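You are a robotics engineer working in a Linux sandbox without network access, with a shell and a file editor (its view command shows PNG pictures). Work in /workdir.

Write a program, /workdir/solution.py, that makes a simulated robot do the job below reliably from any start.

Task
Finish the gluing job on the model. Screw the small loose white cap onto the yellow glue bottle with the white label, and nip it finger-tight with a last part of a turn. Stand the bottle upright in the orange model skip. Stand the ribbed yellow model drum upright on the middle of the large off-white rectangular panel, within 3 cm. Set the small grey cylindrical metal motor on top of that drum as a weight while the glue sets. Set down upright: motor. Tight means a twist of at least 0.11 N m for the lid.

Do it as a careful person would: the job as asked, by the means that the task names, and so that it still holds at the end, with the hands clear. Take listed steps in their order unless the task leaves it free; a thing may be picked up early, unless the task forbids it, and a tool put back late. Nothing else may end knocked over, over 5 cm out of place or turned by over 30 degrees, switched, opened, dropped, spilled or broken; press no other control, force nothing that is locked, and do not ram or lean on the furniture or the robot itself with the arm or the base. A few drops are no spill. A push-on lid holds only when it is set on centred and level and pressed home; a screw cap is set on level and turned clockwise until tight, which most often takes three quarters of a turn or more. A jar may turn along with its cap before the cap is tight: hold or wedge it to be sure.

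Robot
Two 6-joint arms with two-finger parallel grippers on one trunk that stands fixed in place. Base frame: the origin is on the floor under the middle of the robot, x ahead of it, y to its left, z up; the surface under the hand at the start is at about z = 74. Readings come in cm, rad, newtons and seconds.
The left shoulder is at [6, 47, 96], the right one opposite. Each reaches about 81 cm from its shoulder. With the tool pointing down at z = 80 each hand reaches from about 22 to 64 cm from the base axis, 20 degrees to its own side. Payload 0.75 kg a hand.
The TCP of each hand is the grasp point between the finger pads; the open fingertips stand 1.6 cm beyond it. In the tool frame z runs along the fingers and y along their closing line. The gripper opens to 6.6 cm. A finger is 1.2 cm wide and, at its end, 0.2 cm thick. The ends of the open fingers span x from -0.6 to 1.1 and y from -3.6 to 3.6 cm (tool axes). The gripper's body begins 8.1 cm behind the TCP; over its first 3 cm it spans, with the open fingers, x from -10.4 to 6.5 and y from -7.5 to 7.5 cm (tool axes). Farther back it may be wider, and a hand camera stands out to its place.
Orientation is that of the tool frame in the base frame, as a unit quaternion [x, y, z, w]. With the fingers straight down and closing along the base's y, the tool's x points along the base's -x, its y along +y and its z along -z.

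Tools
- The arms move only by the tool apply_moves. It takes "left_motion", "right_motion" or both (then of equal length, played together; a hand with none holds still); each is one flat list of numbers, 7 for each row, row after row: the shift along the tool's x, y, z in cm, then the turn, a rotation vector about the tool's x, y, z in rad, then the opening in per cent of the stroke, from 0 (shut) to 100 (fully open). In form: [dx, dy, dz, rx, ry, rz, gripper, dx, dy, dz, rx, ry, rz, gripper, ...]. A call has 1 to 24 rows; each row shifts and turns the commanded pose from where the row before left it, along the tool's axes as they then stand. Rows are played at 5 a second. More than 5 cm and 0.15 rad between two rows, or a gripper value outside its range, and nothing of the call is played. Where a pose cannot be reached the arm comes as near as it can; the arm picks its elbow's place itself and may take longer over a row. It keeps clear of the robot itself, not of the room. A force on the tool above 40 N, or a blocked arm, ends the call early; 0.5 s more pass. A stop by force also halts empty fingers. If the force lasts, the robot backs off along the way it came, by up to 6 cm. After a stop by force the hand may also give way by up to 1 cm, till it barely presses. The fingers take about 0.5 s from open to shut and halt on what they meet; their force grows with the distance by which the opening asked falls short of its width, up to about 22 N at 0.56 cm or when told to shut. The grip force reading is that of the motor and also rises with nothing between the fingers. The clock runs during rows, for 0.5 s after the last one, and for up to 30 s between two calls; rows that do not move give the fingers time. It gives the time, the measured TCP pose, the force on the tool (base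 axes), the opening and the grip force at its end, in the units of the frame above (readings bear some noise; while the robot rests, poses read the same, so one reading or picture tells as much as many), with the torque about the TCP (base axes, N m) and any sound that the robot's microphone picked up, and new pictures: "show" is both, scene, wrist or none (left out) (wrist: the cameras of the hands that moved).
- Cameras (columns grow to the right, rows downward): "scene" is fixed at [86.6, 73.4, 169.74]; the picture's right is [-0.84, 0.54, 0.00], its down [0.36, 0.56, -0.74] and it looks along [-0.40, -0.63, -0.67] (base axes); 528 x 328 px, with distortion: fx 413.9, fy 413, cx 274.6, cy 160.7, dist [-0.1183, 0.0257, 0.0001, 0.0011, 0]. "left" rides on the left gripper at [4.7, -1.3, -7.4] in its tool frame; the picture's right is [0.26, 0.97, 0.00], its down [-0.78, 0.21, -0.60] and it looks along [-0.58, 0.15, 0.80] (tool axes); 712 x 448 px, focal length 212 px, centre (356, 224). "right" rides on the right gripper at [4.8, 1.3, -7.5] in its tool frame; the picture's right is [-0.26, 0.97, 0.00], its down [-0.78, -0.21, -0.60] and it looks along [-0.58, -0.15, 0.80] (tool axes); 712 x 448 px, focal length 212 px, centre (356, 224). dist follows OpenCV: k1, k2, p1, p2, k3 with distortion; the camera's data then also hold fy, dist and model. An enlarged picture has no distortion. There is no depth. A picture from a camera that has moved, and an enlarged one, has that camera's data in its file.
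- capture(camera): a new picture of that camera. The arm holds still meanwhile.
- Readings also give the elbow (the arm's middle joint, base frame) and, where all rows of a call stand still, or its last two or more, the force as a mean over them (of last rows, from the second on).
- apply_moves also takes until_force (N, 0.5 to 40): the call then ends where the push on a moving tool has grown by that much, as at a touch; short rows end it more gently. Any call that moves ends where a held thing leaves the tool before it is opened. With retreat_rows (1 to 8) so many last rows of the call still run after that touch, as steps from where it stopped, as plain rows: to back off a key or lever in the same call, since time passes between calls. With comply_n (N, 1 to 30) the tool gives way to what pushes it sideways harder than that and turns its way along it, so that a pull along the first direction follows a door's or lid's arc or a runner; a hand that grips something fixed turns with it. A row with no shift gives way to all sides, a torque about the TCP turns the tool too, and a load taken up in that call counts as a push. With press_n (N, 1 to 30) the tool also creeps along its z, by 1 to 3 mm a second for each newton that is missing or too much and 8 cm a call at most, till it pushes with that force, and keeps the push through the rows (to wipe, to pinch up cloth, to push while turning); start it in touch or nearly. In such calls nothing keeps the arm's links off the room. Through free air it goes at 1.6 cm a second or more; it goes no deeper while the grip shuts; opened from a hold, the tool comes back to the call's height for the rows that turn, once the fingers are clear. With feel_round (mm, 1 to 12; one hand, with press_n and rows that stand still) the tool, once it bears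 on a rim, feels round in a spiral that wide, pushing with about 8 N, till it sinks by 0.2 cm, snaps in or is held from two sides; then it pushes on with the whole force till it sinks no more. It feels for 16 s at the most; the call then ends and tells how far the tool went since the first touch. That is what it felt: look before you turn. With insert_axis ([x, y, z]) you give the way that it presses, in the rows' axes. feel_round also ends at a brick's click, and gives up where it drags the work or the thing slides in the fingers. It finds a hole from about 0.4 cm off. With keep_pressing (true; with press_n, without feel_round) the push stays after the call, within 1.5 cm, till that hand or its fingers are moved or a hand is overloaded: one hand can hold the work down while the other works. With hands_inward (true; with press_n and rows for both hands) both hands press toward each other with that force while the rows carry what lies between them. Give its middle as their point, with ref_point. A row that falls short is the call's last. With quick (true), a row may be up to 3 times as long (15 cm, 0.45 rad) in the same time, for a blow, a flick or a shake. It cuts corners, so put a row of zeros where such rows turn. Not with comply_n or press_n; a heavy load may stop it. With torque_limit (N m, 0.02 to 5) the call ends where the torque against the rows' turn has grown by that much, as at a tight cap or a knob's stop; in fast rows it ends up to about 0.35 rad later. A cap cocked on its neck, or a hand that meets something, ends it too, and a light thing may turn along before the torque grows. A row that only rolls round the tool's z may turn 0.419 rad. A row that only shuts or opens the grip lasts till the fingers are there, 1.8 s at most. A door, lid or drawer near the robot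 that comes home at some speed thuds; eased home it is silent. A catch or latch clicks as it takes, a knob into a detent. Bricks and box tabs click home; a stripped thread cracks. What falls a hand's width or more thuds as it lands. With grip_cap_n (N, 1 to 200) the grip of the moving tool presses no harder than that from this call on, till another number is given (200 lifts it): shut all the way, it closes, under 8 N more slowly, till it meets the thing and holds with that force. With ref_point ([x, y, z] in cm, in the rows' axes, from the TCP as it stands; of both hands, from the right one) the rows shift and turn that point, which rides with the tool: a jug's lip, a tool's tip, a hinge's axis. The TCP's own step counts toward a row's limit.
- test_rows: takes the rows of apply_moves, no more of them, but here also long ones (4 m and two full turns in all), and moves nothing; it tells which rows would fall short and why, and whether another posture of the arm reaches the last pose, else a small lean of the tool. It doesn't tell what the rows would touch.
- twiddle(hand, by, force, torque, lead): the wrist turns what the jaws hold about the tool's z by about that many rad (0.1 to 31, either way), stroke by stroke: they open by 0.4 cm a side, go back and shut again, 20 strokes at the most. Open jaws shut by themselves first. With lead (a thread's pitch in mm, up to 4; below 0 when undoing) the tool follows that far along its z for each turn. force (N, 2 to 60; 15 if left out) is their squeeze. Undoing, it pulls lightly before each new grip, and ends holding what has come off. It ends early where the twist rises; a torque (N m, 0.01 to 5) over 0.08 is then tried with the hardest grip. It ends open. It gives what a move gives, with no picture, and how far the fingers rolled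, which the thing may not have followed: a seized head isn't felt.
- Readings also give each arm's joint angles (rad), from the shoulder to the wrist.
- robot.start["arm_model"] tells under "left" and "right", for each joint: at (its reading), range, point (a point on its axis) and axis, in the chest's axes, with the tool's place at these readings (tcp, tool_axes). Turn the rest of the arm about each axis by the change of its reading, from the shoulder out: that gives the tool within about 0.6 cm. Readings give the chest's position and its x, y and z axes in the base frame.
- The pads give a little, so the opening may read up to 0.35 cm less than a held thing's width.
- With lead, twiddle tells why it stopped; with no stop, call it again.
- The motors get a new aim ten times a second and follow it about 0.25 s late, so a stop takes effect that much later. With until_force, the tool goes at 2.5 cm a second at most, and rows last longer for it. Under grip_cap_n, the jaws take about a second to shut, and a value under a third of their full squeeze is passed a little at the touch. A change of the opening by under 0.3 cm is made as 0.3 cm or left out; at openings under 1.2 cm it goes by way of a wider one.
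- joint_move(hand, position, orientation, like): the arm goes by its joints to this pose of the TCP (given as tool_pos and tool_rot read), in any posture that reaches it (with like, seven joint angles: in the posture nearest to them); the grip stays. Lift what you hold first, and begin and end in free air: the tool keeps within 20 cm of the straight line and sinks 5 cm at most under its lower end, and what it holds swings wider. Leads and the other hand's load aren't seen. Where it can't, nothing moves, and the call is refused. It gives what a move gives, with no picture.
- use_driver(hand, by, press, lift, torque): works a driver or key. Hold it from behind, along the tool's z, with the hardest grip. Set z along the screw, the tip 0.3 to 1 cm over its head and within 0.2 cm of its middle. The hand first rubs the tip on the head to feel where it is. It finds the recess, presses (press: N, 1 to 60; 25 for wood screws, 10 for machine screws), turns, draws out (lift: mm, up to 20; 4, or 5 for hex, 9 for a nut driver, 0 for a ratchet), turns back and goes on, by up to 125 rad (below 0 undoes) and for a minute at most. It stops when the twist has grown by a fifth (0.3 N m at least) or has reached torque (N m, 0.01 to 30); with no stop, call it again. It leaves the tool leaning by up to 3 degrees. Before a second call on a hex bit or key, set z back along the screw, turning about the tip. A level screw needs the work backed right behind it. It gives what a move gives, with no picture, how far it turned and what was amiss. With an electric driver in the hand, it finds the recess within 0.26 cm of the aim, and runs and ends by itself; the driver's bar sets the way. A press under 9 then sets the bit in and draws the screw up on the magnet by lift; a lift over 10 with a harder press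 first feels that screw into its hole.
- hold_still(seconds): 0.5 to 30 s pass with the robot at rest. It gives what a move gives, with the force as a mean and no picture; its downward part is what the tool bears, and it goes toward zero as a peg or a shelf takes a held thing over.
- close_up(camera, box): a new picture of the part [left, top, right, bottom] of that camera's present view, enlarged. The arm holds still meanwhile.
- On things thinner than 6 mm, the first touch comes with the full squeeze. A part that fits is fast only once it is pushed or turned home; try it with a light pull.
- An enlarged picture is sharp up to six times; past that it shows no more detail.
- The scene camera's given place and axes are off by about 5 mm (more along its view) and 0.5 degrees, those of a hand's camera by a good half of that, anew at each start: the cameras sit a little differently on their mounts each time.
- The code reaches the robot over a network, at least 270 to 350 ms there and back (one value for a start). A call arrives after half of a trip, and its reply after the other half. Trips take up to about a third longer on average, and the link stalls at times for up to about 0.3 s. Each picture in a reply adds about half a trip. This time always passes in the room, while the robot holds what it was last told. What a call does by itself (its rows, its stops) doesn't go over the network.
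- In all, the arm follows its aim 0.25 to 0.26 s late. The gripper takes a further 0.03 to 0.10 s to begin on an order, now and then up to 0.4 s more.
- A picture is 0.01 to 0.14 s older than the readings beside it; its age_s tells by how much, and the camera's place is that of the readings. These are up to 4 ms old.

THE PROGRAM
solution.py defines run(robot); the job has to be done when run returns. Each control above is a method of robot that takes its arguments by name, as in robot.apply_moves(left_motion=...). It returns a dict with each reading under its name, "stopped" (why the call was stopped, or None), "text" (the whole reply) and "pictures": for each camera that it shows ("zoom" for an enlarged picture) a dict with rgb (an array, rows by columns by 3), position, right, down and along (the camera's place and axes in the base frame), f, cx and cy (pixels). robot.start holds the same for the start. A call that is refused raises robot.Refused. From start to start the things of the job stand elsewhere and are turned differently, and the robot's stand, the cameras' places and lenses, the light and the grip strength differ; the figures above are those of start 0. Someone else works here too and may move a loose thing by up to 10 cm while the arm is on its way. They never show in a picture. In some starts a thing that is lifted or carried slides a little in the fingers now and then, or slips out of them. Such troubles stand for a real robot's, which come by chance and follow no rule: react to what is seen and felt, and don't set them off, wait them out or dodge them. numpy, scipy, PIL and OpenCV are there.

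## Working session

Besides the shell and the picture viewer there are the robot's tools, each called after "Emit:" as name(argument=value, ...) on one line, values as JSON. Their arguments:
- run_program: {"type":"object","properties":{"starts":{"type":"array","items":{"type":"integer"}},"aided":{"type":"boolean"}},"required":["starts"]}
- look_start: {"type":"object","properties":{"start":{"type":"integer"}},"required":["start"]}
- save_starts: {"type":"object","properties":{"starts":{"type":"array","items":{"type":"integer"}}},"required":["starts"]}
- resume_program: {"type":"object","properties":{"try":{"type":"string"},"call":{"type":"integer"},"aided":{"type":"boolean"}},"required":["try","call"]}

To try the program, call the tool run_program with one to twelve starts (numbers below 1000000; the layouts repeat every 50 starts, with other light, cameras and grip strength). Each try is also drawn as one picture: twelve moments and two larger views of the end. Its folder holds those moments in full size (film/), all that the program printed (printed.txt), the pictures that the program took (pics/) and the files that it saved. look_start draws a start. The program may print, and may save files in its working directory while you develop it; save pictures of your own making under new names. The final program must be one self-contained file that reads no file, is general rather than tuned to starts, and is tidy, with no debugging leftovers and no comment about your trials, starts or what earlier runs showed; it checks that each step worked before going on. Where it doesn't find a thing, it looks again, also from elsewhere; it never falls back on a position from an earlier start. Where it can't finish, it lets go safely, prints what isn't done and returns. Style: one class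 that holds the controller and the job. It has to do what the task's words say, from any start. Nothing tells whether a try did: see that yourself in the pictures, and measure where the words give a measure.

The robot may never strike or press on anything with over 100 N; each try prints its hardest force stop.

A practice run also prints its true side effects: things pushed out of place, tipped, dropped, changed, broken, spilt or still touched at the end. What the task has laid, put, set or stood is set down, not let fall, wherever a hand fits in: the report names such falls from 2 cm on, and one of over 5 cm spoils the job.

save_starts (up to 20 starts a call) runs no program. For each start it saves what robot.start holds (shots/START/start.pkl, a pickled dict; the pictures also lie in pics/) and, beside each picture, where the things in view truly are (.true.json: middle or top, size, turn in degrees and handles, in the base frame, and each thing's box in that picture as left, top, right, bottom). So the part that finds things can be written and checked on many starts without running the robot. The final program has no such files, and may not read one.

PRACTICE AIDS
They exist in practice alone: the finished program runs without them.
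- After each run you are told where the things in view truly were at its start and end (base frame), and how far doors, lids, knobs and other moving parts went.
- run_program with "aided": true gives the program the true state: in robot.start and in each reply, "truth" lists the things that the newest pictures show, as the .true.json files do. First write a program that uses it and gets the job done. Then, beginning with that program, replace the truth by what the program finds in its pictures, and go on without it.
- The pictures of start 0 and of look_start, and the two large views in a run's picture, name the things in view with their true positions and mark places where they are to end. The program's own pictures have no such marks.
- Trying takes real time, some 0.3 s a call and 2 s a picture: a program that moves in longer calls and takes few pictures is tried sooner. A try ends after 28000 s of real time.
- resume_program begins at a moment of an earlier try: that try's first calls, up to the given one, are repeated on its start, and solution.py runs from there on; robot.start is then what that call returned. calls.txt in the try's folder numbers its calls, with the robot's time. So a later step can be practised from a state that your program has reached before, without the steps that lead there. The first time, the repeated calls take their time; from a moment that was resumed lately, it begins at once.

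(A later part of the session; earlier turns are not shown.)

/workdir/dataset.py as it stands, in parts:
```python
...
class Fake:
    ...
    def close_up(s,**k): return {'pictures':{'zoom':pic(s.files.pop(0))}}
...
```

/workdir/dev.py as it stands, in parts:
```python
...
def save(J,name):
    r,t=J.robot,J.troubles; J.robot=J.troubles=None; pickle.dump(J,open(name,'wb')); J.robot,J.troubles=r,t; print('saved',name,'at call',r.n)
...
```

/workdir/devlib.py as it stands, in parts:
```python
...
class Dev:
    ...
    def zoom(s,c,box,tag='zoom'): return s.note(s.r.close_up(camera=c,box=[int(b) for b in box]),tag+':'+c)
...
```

View /workdir/v/end.png

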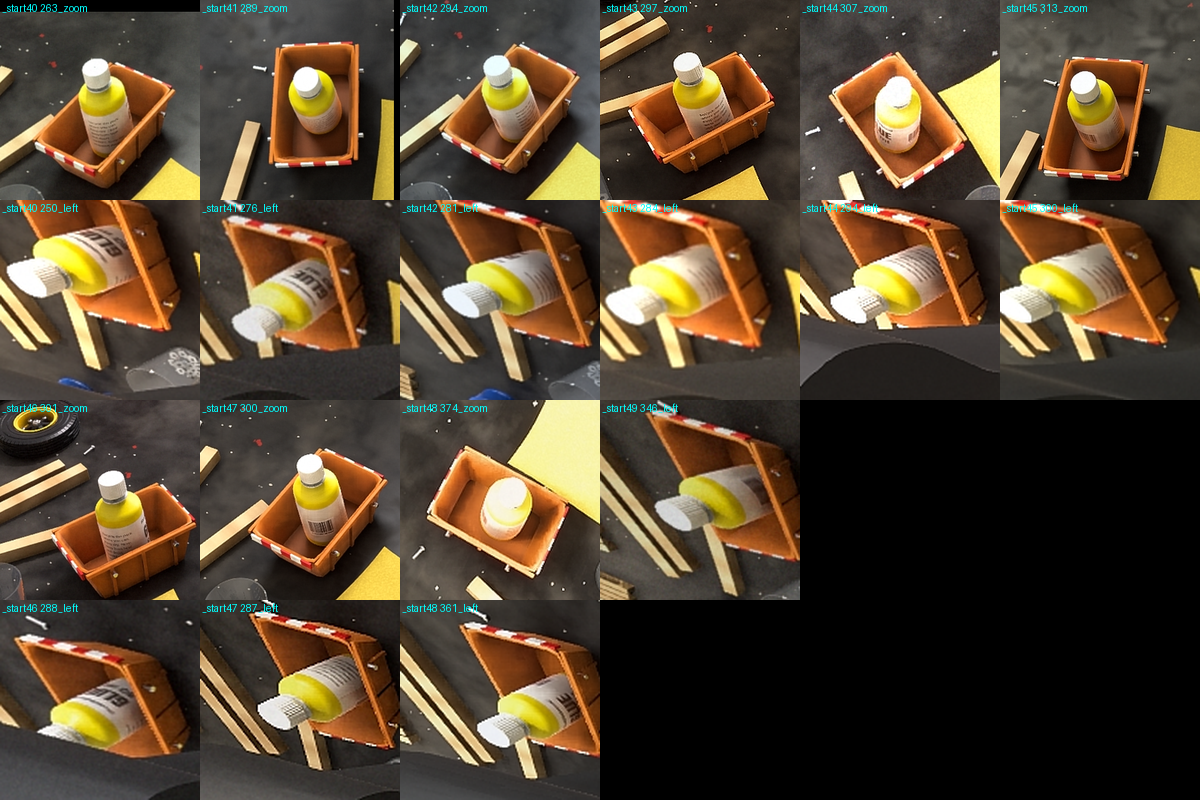

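View /workdir/runs/080_start48/film.png

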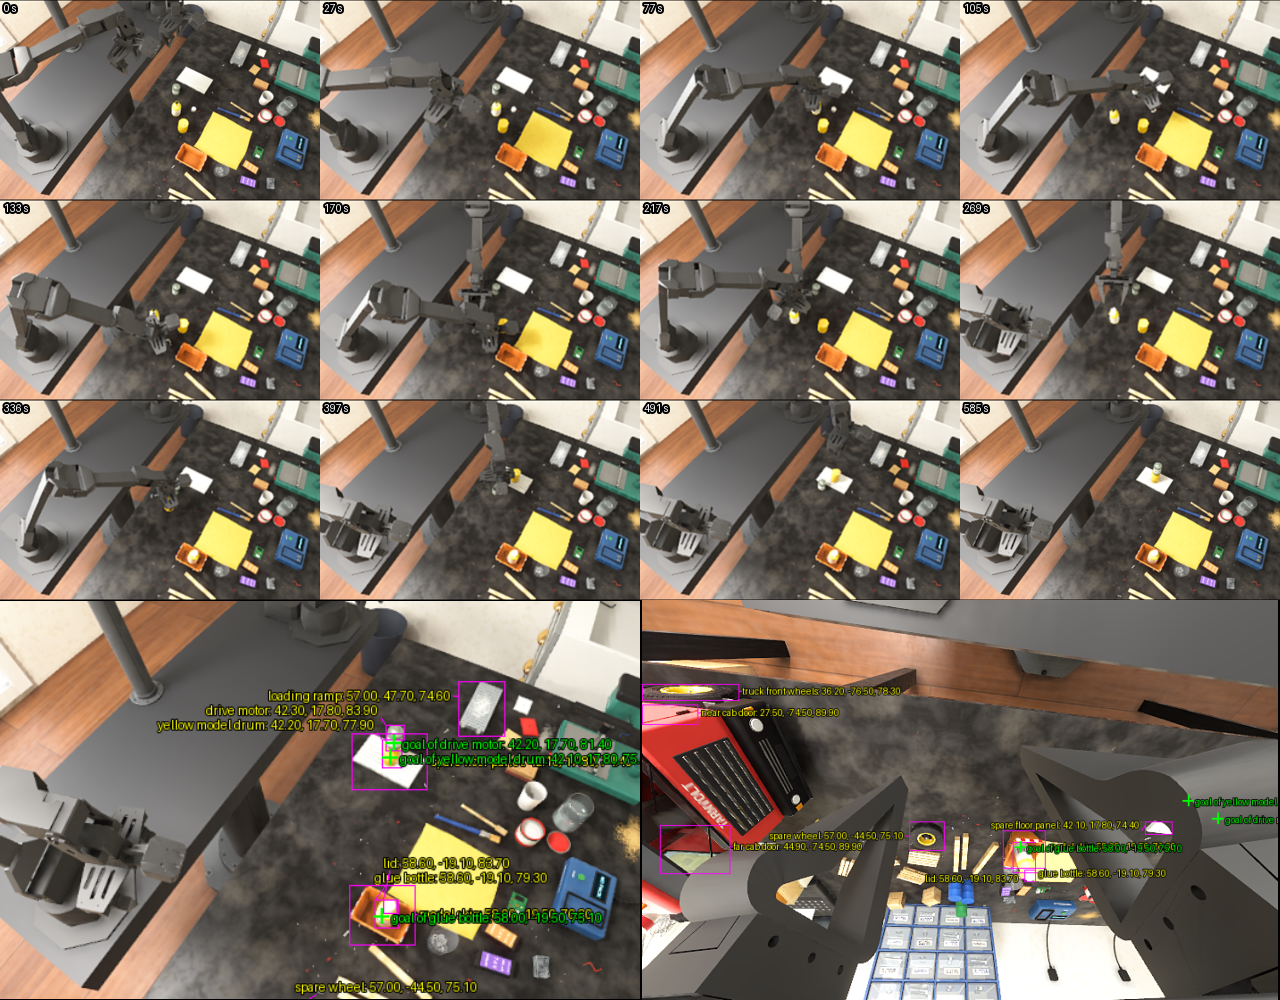

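View /workdir/runs/080_start49/film.png

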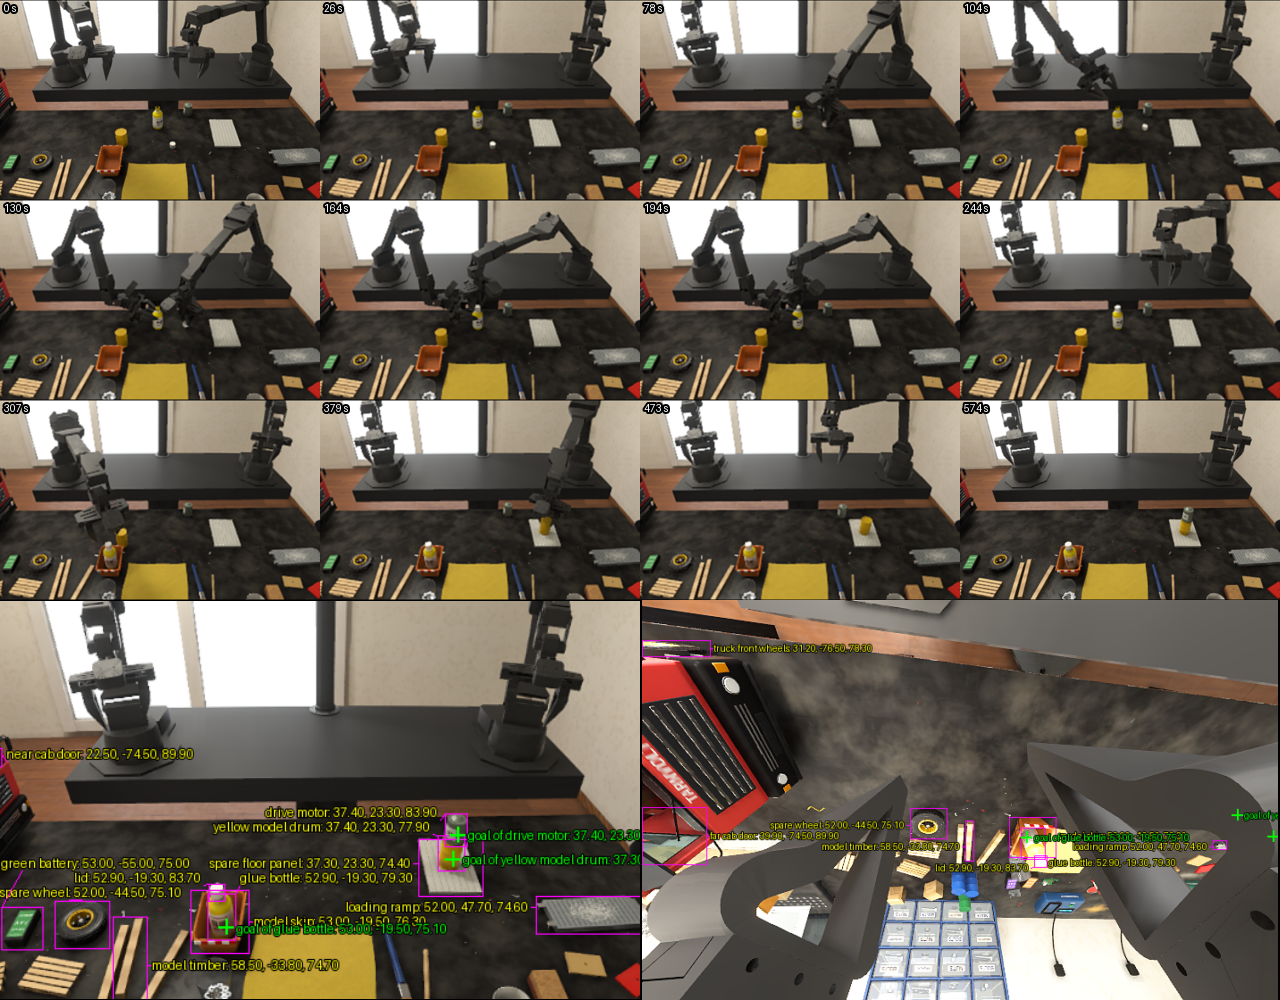

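```bash
cd /workdir; cat runs/080_start49/printed.txt | cut -c1-200; sed -n '100,160p' runs/080_start49/calls.txt | tr '\n' ';'; echo; ls runs/080_start49/pics | grep png | tr '\n' ' '; echo; echo; sed -n '195,300p' runs/080_start48/calls.txt | tr '\n' ';'; echo; ls runs/080_start48/pics | grep png | tr '\n' ' '; ls runs/080_start49/film; cat dev.py
```

```text
Setback: the left arm stopped: stopped in row 3 (left hand): the force on the tool passed its limit at 40 N (the readings are from after the stop); the commanded pose is now the measured one
Setback: the motor has slid in the fingers
Setback: the motor has been moved
100 194.2 s apply_moves;101 195.5 s apply_moves;102 197.2 s apply_moves;103 198.8 s apply_moves;104 200.1 s apply_moves;105 201.2 s apply_moves;106 202.2 s apply_moves;107 203.3 s apply_moves;108 204.4 s apply_moves;109 205.7 s apply_moves;110 207.4 s apply_moves;111 209.3 s apply_moves;112 211.0 s apply_moves;113 212.5 s apply_moves;114 218.2 s apply_moves;115 219.8 s apply_moves;116 221.1 s apply_moves;117 222.4 s apply_moves;118 224.5 s apply_moves;119 226.2 s apply_moves;120 228.9 s apply_moves;121 230.6 s joint_move;122 234.0 s apply_moves;123 237.4 s apply_moves;124 237.7 s capture;125 240.6 s apply_moves;126 241.0 s capture;127 244.2 s apply_moves;128 244.5 s capture;129 248.9 s apply_moves;130 252.2 s apply_moves;131 252.5 s capture;132 255.4 s apply_moves;133 255.7 s capture;134 259.1 s apply_moves;135 259.4 s capture;136 263.6 s apply_moves;137 264.0 s close_up;138 264.5 s close_up;139 265.1 s close_up;140 265.6 s close_up;141 266.1 s close_up;142 266.8 s close_up;143 271.9 s apply_moves;144 273.0 s apply_moves;145 273.4 s capture;146 276.5 s apply_moves;147 276.9 s capture;148 278.7 s apply_moves;149 280.5 s apply_moves;150 282.2 s apply_moves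;151 282.5 s capture;152 286.0 s apply_moves;153 286.4 s capture;154 290.4 s apply_moves;155 290.8 s capture;156 293.5 s apply_moves;157 293.9 s capture;158 296.7 s apply_moves;159 297.0 s capture;160 298.6 s apply_moves;
000_left.png 000_right.png 000_scene.png 005_left.png 008_left.png 010_left.png 014_right.png 017_right.png 019_right.png 022_zoom.png 023_zoom.png 024_zoom.png 025_zoom.png 026_zoom.png 027_zoom.png 031_left.png 033_left.png 038_left.png 041_left.png 043_left.png 049_left.png 055_right.png 064_right.png 066_right.png 074_left.png 076_left.png 081_left.png 083_left.png 086_left.png 088_left.png 090_left.png 093_left.png 150_left.png 152_left.png 155_left.png 158_right.png 160_right.png 163_right.png 165_zoom.png 166_zoom.png 167_zoom.png 168_zoom.png 169_zoom.png 170_zoom.png 174_right.png 176_right.png 180_right.png 182_right.png 185_right.png 187_right.png 189_right.png 197_right.png 201_right.png 203_right.png 207_right.png 210_right.png 212_right.png 214_right.png 221_right.png 226_left.png 228_left.png 233_left.png 235_left.png 237_left.png 239_left.png 241_left.png 248_left.png 252_left.png 254_left.png 259_left.png 264_left.png 268_left.png 271_left.png 273_left.png 276_right.png 278_right.png 280_right.png 283_zoom.png 284_zoom.png 285_zoom.png 286_zoom.png 287_zoom.png 288_zoom.png 292_left.png 298_left.png 300_left.png 302_left.png 305_right.png 307_right.png 309_right.png 312_zoom.png 313_zoom.png 314_zoom.png 315_zoom.png 316_zoom.png 317_zoom.png 320_left.png 322_left.png 326_left.png 328_left.png 330_left.png 333_left.png 338_left.png 342_left.png 344_left.png 346_left.png 350_right.png 352_right.png 354_right.png 356_zoom.png 357_zoom.png 358_zoom.png 359_zoom.png 360_zoom.png 361_zoom.png 

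195 345.3 s apply_moves;196 346.6 s apply_moves;197 347.9 s apply_moves;198 350.0 s apply_moves;199 350.3 s capture;200 352.2 s apply_moves;201 356.0 s apply_moves;202 359.7 s apply_moves;203 361.0 s apply_moves;204 361.4 s capture;205 364.2 s apply_moves;206 364.6 s capture;207 366.4 s apply_moves;208 367.4 s apply_moves;209 369.2 s apply_moves;210 370.9 s apply_moves;211 371.2 s capture;212 375.0 s apply_moves;213 375.4 s capture;214 379.1 s apply_moves;215 379.4 s capture;216 381.4 s apply_moves;217 381.7 s capture;218 383.7 s apply_moves;219 385.0 s apply_moves;220 386.3 s apply_moves;221 388.4 s apply_moves;222 388.7 s capture;223 390.6 s apply_moves;224 392.7 s apply_moves;225 394.2 s apply_moves;226 394.6 s capture;227 397.3 s apply_moves;228 397.6 s capture;229 399.6 s apply_moves;230 400.9 s apply_moves;231 402.6 s apply_moves;232 402.9 s capture;233 406.3 s apply_moves;234 408.2 s hold_still;235 409.4 s apply_moves;236 410.8 s apply_moves;237 412.9 s apply_moves;238 416.2 s apply_moves;239 419.6 s apply_moves;240 420.0 s capture;241 422.9 s apply_moves;242 423.3 s capture;243 426.5 s apply_moves;244 426.8 s capture;245 431.4 s apply_moves;246 434.8 s apply_moves;247 435.2 s capture;248 438.1 s apply_moves;249 438.4 s capture;250 441.8 s apply_moves;251 442.1 s capture;252 446.6 s apply_moves;253 447.0 s close_up;254 447.5 s close_up;255 448.0 s close_up;256 448.5 s close_up;257 449.0 s close_up;258 449.5 s close_up;259 456.1 s apply_moves;260 457.4 s apply_moves;261 457.8 s capture;262 460.6 s apply_moves;263 460.9 s capture;264 462.9 s apply_moves;265 464.0 s apply_moves;266 465.7 s apply_moves;267 467.4 s apply_moves;268 467.7 s capture;269 470.8 s apply_moves;270 472.7 s hold_still;271 473.9 s apply_moves;272 475.2 s apply_moves;273 477.2 s apply_moves;274 480.5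 s apply_moves;275 483.8 s apply_moves;276 484.1 s capture;277 487.1 s apply_moves;278 487.5 s capture;279 490.8 s apply_moves;280 491.1 s capture;281 495.5 s apply_moves;282 498.8 s apply_moves;283 499.1 s capture;284 502.4 s apply_moves;285 502.7 s capture;286 506.0 s apply_moves;287 506.3 s capture;288 511.0 s apply_moves;289 511.4 s close_up;290 511.9 s close_up;291 512.4 s close_up;292 512.9 s close_up;293 513.5 s close_up;294 514.0 s close_up;295 520.6 s apply_moves;296 521.9 s apply_moves;297 522.2 s capture;298 524.9 s apply_moves;299 525.3 s capture;300 526.9 s apply_moves;
000_left.png 000_right.png 000_scene.png 005_left.png 008_left.png 010_left.png 014_right.png 017_right.png 019_right.png 022_zoom.png 023_zoom.png 024_zoom.png 025_zoom.png 026_zoom.png 027_zoom.png 031_right.png 033_right.png 042_right.png 044_right.png 047_right.png 054_right.png 058_right.png 060_right.png 066_right.png 069_right.png 071_right.png 073_right.png 079_right.png 085_left.png 093_left.png 095_left.png 102_right.png 105_right.png 112_right.png 115_right.png 117_right.png 119_right.png 123_right.png 180_right.png 183_right.png 188_right.png 190_right.png 193_right.png 195_right.png 197_right.png 207_right.png 211_right.png 213_right.png 217_right.png 220_right.png 222_right.png 224_right.png 230_right.png 236_left.png 238_left.png 243_left.png 246_left.png 248_left.png 250_left.png 255_left.png 259_left.png 262_left.png 266_left.png 275_left.png 277_left.png 279_left.png 282_right.png 284_right.png 287_right.png 289_zoom.png 290_zoom.png 291_zoom.png 292_zoom.png 293_zoom.png 294_zoom.png 297_left.png 299_left.png 305_left.png 313_left.png 315_left.png 318_left.png 321_right.png 323_right.png 325_right.png 327_zoom.png 328_zoom.png 329_zoom.png 330_zoom.png 331_zoom.png 332_zoom.png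 336_left.png 338_left.png 342_left.png 344_left.png 346_left.png 352_left.png 357_left.png 359_left.png 361_left.png 364_right.png 366_right.png 368_right.png 371_zoom.png 372_zoom.png 373_zoom.png 374_zoom.png 375_zoom.png 376_zoom.png 00_0s.png
01_26s.png
02_78s.png
03_104s.png
04_130s.png
05_164s.png
06_194s.png
07_244s.png
08_307s.png
09_379s.png
10_473s.png
11_574s.png
import sys,pickle,time; sys.path.insert(0,'/workdir')
import job
from job import *
np.set_printoptions(precision=2,suppress=True,linewidth=170)
NAMES={'bottle':'glue bottle','cap':'lid','drum':'yellow model drum','motor':'drive motor','panel':'spare floor panel','skip':'model skip'}
LAST=[]
def dump_last(name='last.pkl'):
    pickle.dump(LAST,open(name,'wb')); a,f=LAST[-1]; print('last fit',a[1].name,a[2],f.position,f.score); overlay(a[0][0],[(a[1],f.position,f.axes)],'last.png')
class Spy:
    """passes calls on, keeps the truth and a log"""
    def __init__(s,robot):
        s.r=robot; s.start=robot.start; s.Refused=robot.Refused; s.truth={}; s.n=0; s.keep(robot.start)
    def keep(s,r):
        for t in r.get('truth',None) or []:
            o=s.truth.get(t['name'])
            if o and t['name'] in NAMES.values() and (norm(np.subtract(o['centre'],t['centre']))>1 or abs(o['tilt']-t['tilt'])>4): print('      truth',s.n,t['name'],o['centre'],'>',t['centre'],'tilt',t['tilt'])
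            s.truth[t['name']]=t
    def __getattr__(s,name):
        f=getattr(s.r,name)
        def g(**k):
            r=f(**k); s.n+=1; s.keep(r); s.last=r
            if r.get('stopped') or r.get('sound') or 'sound' in r['text']: print('      call',s.n,name,'STOP',r.get('stopped'),[l for l in r['text'].split('\n') if 'sound' in l or 'heard' in l])
            if 'press_n' in k: print('      call',s.n,'PRESS',k.get('feel_round'),'t',r['time_s'],[r[a+'_contact_force'] for a in('left','right')],{x:s.truth.get('lid',{}).get(x) for x in('foot_top_z','tilt')},' | '.join(l for l in r['text'].split('\n') if not l.startswith(('left_','right_','chest','time_s','truth')) and 'joints allow' not in l)[:300])
            return r
        return g
def overlay(v,items,name):
    im=v.rgb.copy(); k=2 if im.shape[1]<600 else 1.5
    im[v.clear==0]=im[v.clear==0]//2+np.array([0,0,40],np.uint8)
    im=cv2.resize(im,None,fx=k,fy=k,interpolation=cv2.INTER_CUBIC)
    for th,pos,ax in items:
        pts,n=outline(v,th,pos,ax,120)
        for p in (project(v,pos+pts@ax.T)+0.5)*k-0.5: cv2.circle(im,(int(round(p[0])),int(round(p[1]))),1,(255,0,255),-1)
    cv2.imwrite(name,im[...,::-1])
def where(J,arm): 
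    p,a=J.pose(arm); return '%s %s z%s'%(arm.name,p,a[:,2])
def save(J,name):
    r,t=J.robot,J.troubles; J.robot=J.troubles=None; pickle.dump(J,open(name,'wb')); J.robot,J.troubles=r,t; print('saved',name,'at call',r.n)
def load(robot,name):
    J=pickle.load(open(name,'rb')); J.robot=Spy(robot); J.troubles=(Setback,robot.Refused)
    for t,n in zip(J.things+[J.neck],make_things()):
        vars(t).update({k:v for k,v in vars(n).items() if k not in('position','axes') and not(k in vars(t) and t.name=='bottle' and getattr(J,'capped',0))})
    return J
def trace(J,pics=True):
    """print what the looks give and save overlays"""
    R=J.robot; cls=type(J); st={'i':0}
    if getattr(cls,'_traced',False): return
    cls._traced=True
    look0=cls.look; reg0=job.register; fit0=job.fit_outline
    def look(self,arm):
        b=self.pose(arm); s=arm.seen_at; v=look0(self,arm); st['v']=v; st['i']+=1; st['items']=[]; a=self.pose(arm)
        print('  look',st['i'],'call',self.robot.n,arm.name,a[0],'REG FAILED' if arm.seen_at is s else 'shift %s %.1fdeg'%(a[0]-b[0],np.degrees(norm(turn_vector(a[1]@b[1].T)))))
        return v
    ml0=cls.measure_load
    def measure_load(self,arm,view):
        l=arm.load.copy(); th=arm.held
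        try: ml0(self,arm,view)
        finally:
            if pics: overlay(view,[(th,th.position,th.axes)],'o%02d_load.png'%st['i'])
        t=self.robot.truth.get(NAMES[th.name],{})
        print('    load',th.name,arm.load,'d',arm.load-l,'tilt',np.degrees(np.cross(UP,th.axes[:,2]))[:2],'z %.2f'%th.position[2],'true',t.get('foot_top_z'),t.get('tilt'),'score %.2f'%st['fit'].score,'w',arm.width,'all',[round(float(f.score),2) for a,f in LAST[-6:] if a[1] is th and a[0][0] is view])
    def fit_outline(*a):
        st['fit']=fit0(*a); LAST[:]=LAST[-5:]+[(a,st['fit'])]; return st['fit']
    job.fit_outline=fit_outline
    w0=cls.watch
    def watch(self,arm,*needed):
        old={t.name:t.position.copy() for t in self.loose_things() if t.position is not None}; m=None
        try: m=w0(self,arm,*needed)
        finally:
            if pics: overlay(st['v'],[(t,t.position,t.axes) for t in self.things if t.position is not None],'o%02d.png'%st['i'])
            for t in self.loose_things():
                if t.name in old and norm(t.position-old[t.name])>0: print('    seen',t.name,t.position,'d',(t.position-old[t.name])[:2],'true',self.robot.truth.get(NAMES[t.name],{}).get('centre'))
        return m
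    fn0=cls.find_neck
    def find_neck(self,view,foot,*a):
        try: return fn0(self,view,foot,*a)
        finally:
            f=st['fit']; st['i']+=1; print('    neck call',self.robot.n,f.position,'d',f.position-foot,'score %.2f'%f.score,'cam',view.position)
            if pics: overlay(view,[(self.neck,f.position,f.axes)],'o%02d_neck.png'%st['i'])
    cls.find_neck=find_neck
    cls.look,cls.measure_load,cls.watch=look,measure_load,watch
def handpic(J,name,pts):
    v=J.scene_view(pts); im=cv2.resize(v.rgb,None,fx=2,fy=2,interpolation=cv2.INTER_CUBIC)
    for H in J.arms:
        p,a=J.pose(H)
        for b in hand_bodies(H.width): cv2.polylines(im,[cv2.convexHull((project(v,p+b@a.T)*2+.5).astype(np.int32))],True,(0,255,255))
    cv2.imwrite(name,im[...,::-1])

def tr(R,n):
    t=R.truth[NAMES[n]]; return '%s %s z%s yaw %s tilt %s %s'%(n,t['centre'][:2],t['foot_top_z'],t['yaw'],t['tilt'],{k:v for k,v in t.items() if k not in('name','centre','size','yaw','tilt','foot_top_z','box')} or '')
def say(r): print('   >>',' | '.join(l for l in r['text'].split('\n') if not l.startswith(('left_','right_','chest','time_s','truth')))[:500])
def devrun(robot,pics=False,J=None):
    import io,contextlib,traceback
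    R=Spy(robot) if J is None else J.robot; J=J or GluingJob(R); trace(J,pics); cls=type(J); brief=[]; tot=np.zeros(2)
    def wrapm(name,sv=False):
        f=getattr(cls,name)
        def g(self,*a,**k):
            if sv: save(self,'J%03d.pkl'%self.robot.n)
            d=' '.join(getattr(x,'name','') for x in a); print('==',name,d,'call',self.robot.n,'t',self.reading['time_s'])
            if name=='transfer':
                p=a[1]; s='%s %s l%d c%.1f %s>%s'%(a[0].name,p.take.arm.name[0],np.degrees(p.take.lean),p.cost,a[0].position[:2].round(),a[2]()[:2].round()); print('  ',s); brief.append(s)
            try: r=f(self,*a,**k)
            except Exception as e:
                if not getattr(e,'seen',0):
                    e.seen=1; brief.append('!! %s @%d: %s'%(name,self.robot.n,e)); print(brief[-1]); traceback.print_exc(file=sys.stdout)
                    pickle.dump(LAST,open('last%03d.pkl'%self.robot.n,'wb'))
                raise
            if name in('set_cap_on','take_stock','stand_up','lay_down','draw_clear'): brief.append('%s@%d'%(name+(' '+d if name=='stand_up' else ''),self.robot.n))
            if name=='tighten': brief.append('tighten@%d cap%d bottle%d T%.2f'%(self.robot.n,*tot,self.twist(a[0].arm)))
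            return r
        setattr(cls,name,g)
    for n in('cap_bottle','deliver','take_stock','stand_up'): wrapm(n,True)
    for n in('transfer','hold_bottle','pick_up','carry','set_down','set_cap_on','tighten','put_aside','make_room','lay_down','draw_clear'): wrapm(n)
    roll0=cls.roll
    def roll(self,arm,angle,step,**k):
        def rel(): T=self.robot.truth; return np.array([T['lid']['yaw']-T['glue bottle']['yaw'],T['glue bottle']['yaw']]) if 'lid' in T and 'glue bottle' in T else np.zeros(2)
        b=rel(); r=roll0(self,arm,angle,step,**k); tot[:]+=(rel()-b+180)%360-180
        if angle>0: print('    roll %.2f'%angle,'stop' if r else '','T',self.twist(arm),tot,'q6 %.2f'%arm.q[5],'grip',self.reading[arm.name+'_grip_force'],'tip',self.pose(arm)[0]-self.bottle.position-FINGERTIP*UP)
        return r
    cls.roll=roll
    with open('log.txt','w') as f, contextlib.redirect_stdout(f):
        try: J.run() if J.bench_map is None else J.work()
        except Exception as e: traceback.print_exc(file=f); brief.append('CRASH %r'%e); save(J,'crash.pkl')
    print(' | '.join(brief)); print('open:',[w for w,_ in J.open_steps()])
```

```bash
cd /workdir; cp solution.py final_v1.py; cat > solution.py <<'E'
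def run(robot):
    print(robot.start["text"][:1800])
    robot.close_up(camera="scene", box=[140, 90, 400, 251])
E
```

```text
(no output)
```

Emit:
resume_program(try="080_start49", call=114)

```text
start 49: the program ran to its end; ended at 219 s after 1 calls; force stops 1, the hardest at 40 N; side effects: glue yellow is still touched; picture: runs/081_start49/film.png
truly, at the start (base frame, cm): glue bottle middle [32.3, -3.4, 78.9], turned 117.0 degrees; model skip middle [53.0, -19.5, 76.3], turned 0.0 degrees; yellow model drum middle [42.4, -16.9, 77.1], turned 175.0 degrees; spare floor panel middle [37.3, 23.3, 74.4], turned -3.0 degrees; drive motor middle [23.9, 10.0, 76.8], turned -28.0 degrees; lid middle [44.0, 2.0, 74.8], turned -90.0 degrees; stray screw middle [48.2, -25.7, 74.2], turned -106.0 degrees; stray screw middle [48.0, 15.5, 74.2], turned -35.0 degrees; stray screw middle [49.1, -38.1, 74.2], turned 20.0 degrees; model timber middle [58.5, -33.8, 74.7], turned -85.0 degrees; model timber middle [61.0, -27.5, 74.7], turned -104.0 degrees; spare wheel middle [52.0, -44.5, 75.1], turned -90.0 degrees; model timber middle [60.0, -36.0, 74.7], turned -86.0 degrees; cup of nuts middle [65.5, -18.5, 77.0], turned -90.0 degrees; paint brush middle [61.4, 9.1, 74.5], turned 5.0 degrees; yellow duster middle [62.3, -4.4, 74.0], its own corners [[52.3, 6.0, 74.1], [51.7, -13.8, 74.1], [71.6, -14.4, 74.2], [72.2, 5.3, 74.1]], 100% lying open
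truly, at the end (base frame, cm): glue bottle middle [32.4, -3.4, 78.9], turned 117.0 degrees; model skip middle [53.0, -19.5, 76.3], turned 0.0 degrees; yellow model drum middle [42.4, -16.9, 77.1], turned 175.0 degrees; spare floor panel middle [37.3, 23.3, 74.4], turned -3.0 degrees; drive motor middle [23.9, 10.0, 76.8], turned -28.0 degrees; lid middle [32.4, -3.4, 83.4], turned 153.0 degrees; stray screw middle [48.0, 15.5, 74.2], turned -35.0 degrees; stray screw middle [48.2, -25.7, 74.2], turned -106.0 degrees; yellow duster middle [62.3, -4.4, 74.0], its own corners [[52.3, 6.0, 74.1], [51.7, -13.8, 74.1], [71.6, -14.4, 74.2], [72.2, 5.3, 74.1]], 100% lying open; paint brush middle [61.4, 9.1, 74.5], turned 5.0 degrees; cup of nuts middle [65.5, -18.5, 77.0], turned -90.0 degrees; model timber middle [61.0, -27.5, 74.7], turned -104.0 degrees; paint stirrer middle [64.1, 13.4, 74.4], turned -10.0 degrees; stray screw middle [49.1, -38.1, 74.2], turned 20.0 degrees; loading ramp middle [52.0, 47.7, 74.6], turned -90.0 degrees; model timber middle [58.5, -33.8, 74.7], turned -85.0 degrees
truly, parts that move: near cab door turns from 0 (shut) to 80 (open) degrees: 0 at the start, 0 to 0 on the way, 0 at the end
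time_s: 218.2
left_tool_pos: [27.57, 36.61, 102.34]
left_tool_rot: [0.067, 0.998, -0.002, 0.003]
left_contact_force: [10.7, -5.8, 5.9]
left_wrist_torque: [0.14, 0.4, 0.02]
left_grip_width: 3.44
left_grip_force: 0.1
left_joint angles: [0.449, -0.393, 0.0, 2.087, 0.0, 1.442, 0.312]
left_elbow: [0.6, 49.59, 125.99]
right_tool_pos: [30.81, -3.33, 79.93]
right_tool_rot: [-0.495, 0.598, 0.383, 0.501]
right_contact_force: [-0.3, -0.2, -0.7]
right_wrist_torque: [0.17, -0.03, -0.06]
right_grip_width: 3.78
right_grip_force: 33.3
right_joint angles: [0.88, 0.775, 0.0, 2.14, -0.497, -1.162, 0.07]
right_elbow: [22.08, -27.61, 113.3]
left joints allow a turn about the tool's z of: [3.316, -2.618]
chest position: [0.01, 0.0, 96.01]
chest axes: [[1.0, 0.0, 0.0], [0.0, 1.0, 0.0], [0.0, 0.0, 1.0]]
stops so far: 1, the hardest at 40 N
```

Emit:
resume_program(try="080_start49", call=113)

```text
start 49: the program ran to its end; ended at 213 s after 1 calls; force stops 1, the hardest at 40 N; side effects: glue yellow is still touched; picture: runs/082_start49/film.png
truly, at the start (base frame, cm): glue bottle middle [32.3, -3.4, 78.9], turned 117.0 degrees; model skip middle [53.0, -19.5, 76.3], turned 0.0 degrees; yellow model drum middle [42.4, -16.9, 77.1], turned 175.0 degrees; spare floor panel middle [37.3, 23.3, 74.4], turned -3.0 degrees; drive motor middle [23.9, 10.0, 76.8], turned -28.0 degrees; lid middle [44.0, 2.0, 74.8], turned -90.0 degrees; stray screw middle [48.2, -25.7, 74.2], turned -106.0 degrees; stray screw middle [48.0, 15.5, 74.2], turned -35.0 degrees; stray screw middle [49.1, -38.1, 74.2], turned 20.0 degrees; model timber middle [58.5, -33.8, 74.7], turned -85.0 degrees; model timber middle [61.0, -27.5, 74.7], turned -104.0 degrees; spare wheel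 middle [52.0, -44.5, 75.1], turned -90.0 degrees; model timber middle [60.0, -36.0, 74.7], turned -86.0 degrees; cup of nuts middle [65.5, -18.5, 77.0], turned -90.0 degrees; paint brush middle [61.4, 9.1, 74.5], turned 5.0 degrees; yellow duster middle [62.3, -4.4, 74.0], its own corners [[52.3, 6.0, 74.1], [51.7, -13.8, 74.1], [71.6, -14.4, 74.2], [72.2, 5.3, 74.1]], 100% lying open
truly, at the end (base frame, cm): glue bottle middle [32.4, -3.4, 78.9], turned 117.0 degrees; model skip middle [53.0, -19.5, 76.3], turned 0.0 degrees; yellow model drum middle [42.4, -16.9, 77.1], turned 175.0 degrees; spare floor panel middle [37.3, 23.3, 74.4], turned -3.0 degrees; drive motor middle [23.9, 10.0, 76.8], turned -28.0 degrees; lid middle [32.4, -3.4, 83.4], turned 153.0 degrees; stray screw middle [48.0, 15.5, 74.2], turned -35.0 degrees; stray screw middle [48.2, -25.7, 74.2], turned -106.0 degrees; yellow duster middle [62.3, -4.4, 74.0], its own corners [[52.3, 6.0, 74.1], [51.7, -13.8, 74.1], [71.6, -14.4, 74.2], [72.2, 5.3, 74.1]], 100% lying open; paint brush middle [61.4, 9.1, 74.5], turned 5.0 degrees; cup of nuts middle [65.5, -18.5, 77.0], turned -90.0 degrees; model timber middle [61.0, -27.5, 74.7], turned -104.0 degrees; paint stirrer middle [64.1, 13.4, 74.4], turned -10.0 degrees; stray screw middle [49.1, -38.1, 74.2], turned 20.0 degrees; model timber middle [58.5, -33.8, 74.7], turned -85.0 degrees; model timber middle [60.0, -36.0, 74.7], turned -86.0 degrees
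truly, parts that move: near cab door turns from 0 (shut) to 80 (open) degrees: 0 at the start, 0 to 0 on the way, 0 at the end
time_s: 212.5
left_tool_pos: [33.29, -2.31, 95.13]
left_tool_rot: [0.751, -0.661, 0.012, -0.01]
left_contact_force: [-15.9, 29.5, -7.2]
left_wrist_torque: [-0.05, 0.0, -0.03]
left_grip_width: 3.44
left_grip_force: 0.1
left_joint angles: [1.075, 0.833, 0.0, 0.627, -0.024, 1.665, 2.77]
left_elbow: [18.5, 23.99, 111.79]
right_tool_pos: [30.82, -3.31, 79.96]
right_tool_rot: [-0.494, 0.598, 0.382, 0.502]
right_contact_force: [-0.2, 0.0, -0.8]
right_wrist_torque: [0.22, -0.04, -0.07]
right_grip_width: 3.78
right_grip_force: 33.3
right_joint angles: [0.88, 0.775, 0.0, 2.14, -0.497, -1.162, 0.07]
right_elbow: [22.08, -27.61, 113.3]
left joints allow a turn about the tool's z of: [5.76, -0.175]
chest position: [0.01, 0.0, 96.01]
chest axes: [[1.0, 0.0, 0.0], [0.0, 1.0, 0.0], [0.0, 0.0, 1.0]]
stops so far: 1, the hardest at 40 N
stopped in row 3 (left hand): the force on the tool passed its limit at 40 N (the readings are from after the stop); the commanded pose is now the measured one
```

Emit:
resume_program(try="080_start49", call=112)

```text
start 49: the program ran to its end; ended at 212 s after 1 calls; force stops 0; side effects: glue yellow is still touched; picture: runs/083_start49/film.png
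truly, at the start (base frame, cm): glue bottle middle [32.3, -3.4, 78.9], turned 117.0 degrees; model skip middle [53.0, -19.5, 76.3], turned 0.0 degrees; yellow model drum middle [42.4, -16.9, 77.1], turned 175.0 degrees; spare floor panel middle [37.3, 23.3, 74.4], turned -3.0 degrees; drive motor middle [23.9, 10.0, 76.8], turned -28.0 degrees; lid middle [44.0, 2.0, 74.8], turned -90.0 degrees; stray screw middle [48.2, -25.7, 74.2], turned -106.0 degrees; stray screw middle [48.0, 15.5, 74.2], turned -35.0 degrees; stray screw middle [49.1, -38.1, 74.2], turned 20.0 degrees; model timber middle [58.5, -33.8, 74.7], turned -85.0 degrees; model timber middle [61.0, -27.5, 74.7], turned -104.0 degrees; spare wheel middle [52.0, -44.5, 75.1], turned -90.0 degrees; model timber middle [60.0, -36.0, 74.7], turned -86.0 degrees; cup of nuts middle [65.5, -18.5, 77.0], turned -90.0 degrees; paint brush middle [61.4, 9.1, 74.5], turned 5.0 degrees; yellow duster middle [62.3, -4.4, 74.0], its own corners [[52.3, 6.0, 74.1], [51.7, -13.8, 74.1], [71.6, -14.4, 74.2], [72.2, 5.3, 74.1]], 100% lying open
truly, at the end (base frame, cm): glue bottle middle [32.4, -3.4, 79.0], turned 117.0 degrees; model skip middle [53.0, -19.5, 76.3], turned 0.0 degrees; yellow model drum middle [42.4, -16.9, 77.1], turned 175.0 degrees; spare floor panel middle [37.3, 23.3, 74.4], turned -3.0 degrees; drive motor middle [23.9, 10.0, 76.8], turned -28.0 degrees; lid middle [32.4, -3.4, 83.4], turned 153.0 degrees; stray screw middle [48.0, 15.5, 74.2], turned -35.0 degrees; stray screw middle [48.2, -25.7, 74.2], turned -106.0 degrees; yellow duster middle [62.3, -4.4, 74.0], its own corners [[52.3, 6.0, 74.1], [51.7, -13.8, 74.1], [71.6, -14.4, 74.2], [72.2, 5.3, 74.1]], 100% lying open;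 paint brush middle [61.4, 9.1, 74.5], turned 5.0 degrees; cup of nuts middle [65.5, -18.5, 77.0], turned -90.0 degrees; model timber middle [61.0, -27.5, 74.7], turned -104.0 degrees; paint stirrer middle [64.1, 13.4, 74.4], turned -10.0 degrees; stray screw middle [49.1, -38.1, 74.2], turned 20.0 degrees; model timber middle [58.5, -33.8, 74.7], turned -85.0 degrees; model timber middle [60.0, -36.0, 74.7], turned -86.0 degrees
truly, parts that move: near cab door turns from 0 (shut) to 80 (open) degrees: 0 at the start, 0 to 0 on the way, 0 at the end
time_s: 211.0
left_tool_pos: [32.91, -3.15, 93.91]
left_tool_rot: [0.767, -0.642, 0.008, -0.012]
left_contact_force: [-9.0, 17.2, -3.5]
left_wrist_torque: [-0.25, -0.18, 0.0]
left_grip_width: 3.44
left_grip_force: 0.1
left_joint angles: [1.087, 0.885, 0.0, 0.571, -0.026, 1.679, 2.831]
left_elbow: [18.5, 23.09, 110.39]
right_tool_pos: [30.83, -3.31, 79.97]
right_tool_rot: [-0.494, 0.598, 0.383, 0.502]
right_contact_force: [-0.2, 0.0, -0.8]
right_wrist_torque: [0.23, -0.04, -0.07]
right_grip_width: 3.78
right_grip_force: 33.3
right_joint angles: [0.88, 0.775, 0.0, 2.14, -0.497, -1.162, 0.07]
right_elbow: [22.08, -27.61, 113.3]
left joints allow a turn about the tool's z of: [5.76, -0.175]
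chest position: [0.01, 0.0, 96.01]
chest axes: [[1.0, 0.0, 0.0], [0.0, 1.0, 0.0], [0.0, 0.0, 1.0]]
```

```bash
cd /workdir; cp final_v1.py solution.py; ls runs/082_start49/pics | tail -4; python - <<'E'
import glob
from PIL import Image, ImageDraw
z=sorted(glob.glob('runs/082_start49/pics/*zoom.png'))[-1]
fs=[z]+['runs/080_start48/pics/%s_left.png'%n for n in ('262','266','275','299','305','313')]+['runs/080_start49/pics/%s_left.png'%n for n in ('259','264')]
M=Image.new('RGB',(1500,945))
for i,f in enumerate(fs):
    t=Image.open(f).convert('RGB').resize((500,315),Image.LANCZOS); ImageDraw.Draw(t).text((3,3),f[5:],fill=(0,255,255)); M.paste(t,(500*(i%3),315*(i//3)))
M.save('v/chk.png')
E
```

```text
139_zoom.json
139_zoom.png
```

View /workdir/v/chk.png

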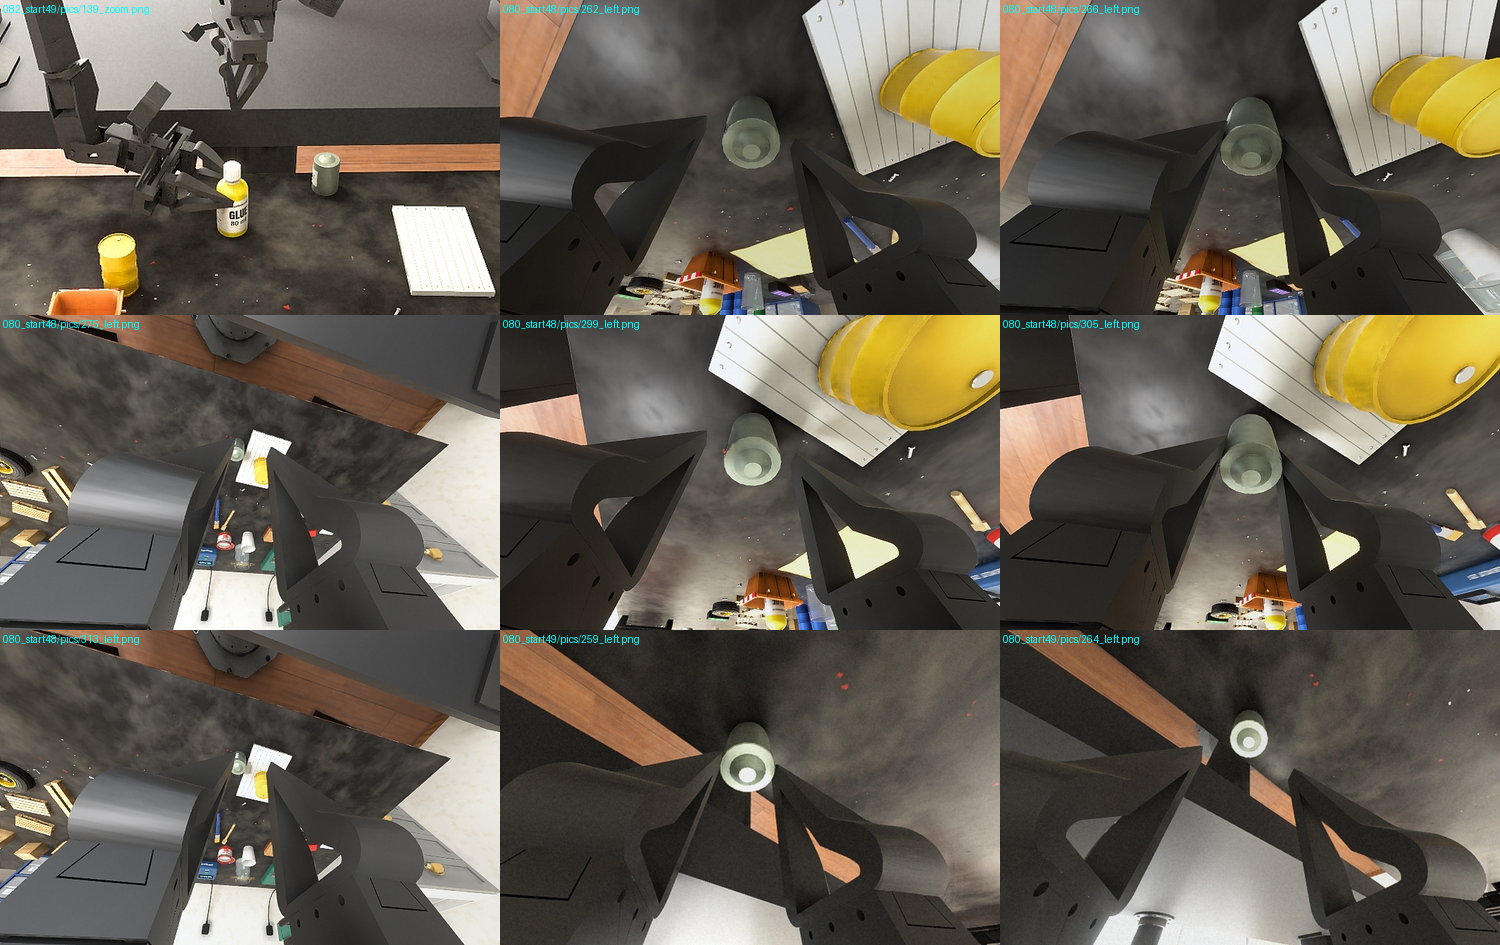

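```bash
cd /workdir; md5sum solution.py job.py runs/080_start4[09]/solution.py; python -c "import solution; print(solution.run)"; grep -c "Not done" runs/079_*/printed.txt runs/080_*/printed.txt | tr '\n' ' '
```

```text
2a2855083d33b7d732e6601a861949e3  solution.py
2a2855083d33b7d732e6601a861949e3  job.py
2a2855083d33b7d732e6601a861949e3  runs/080_start40/solution.py
2a2855083d33b7d732e6601a861949e3  runs/080_start49/solution.py
<function run at 0x7f10d9a43ba0>
runs/079_start236/printed.txt:0 runs/079_start237/printed.txt:0 runs/079_start238/printed.txt:0 runs/079_start239/printed.txt:0 runs/080_start40/printed.txt:0 runs/080_start41/printed.txt:0 runs/080_start42/printed.txt:0 runs/080_start43/printed.txt:0 runs/080_start44/printed.txt:0 runs/080_start45/printed.txt:0 runs/080_start46/printed.txt:0 runs/080_start47/printed.txt:0 runs/080_start48/printed.txt:0 runs/080_start49/printed.txt:0 
```

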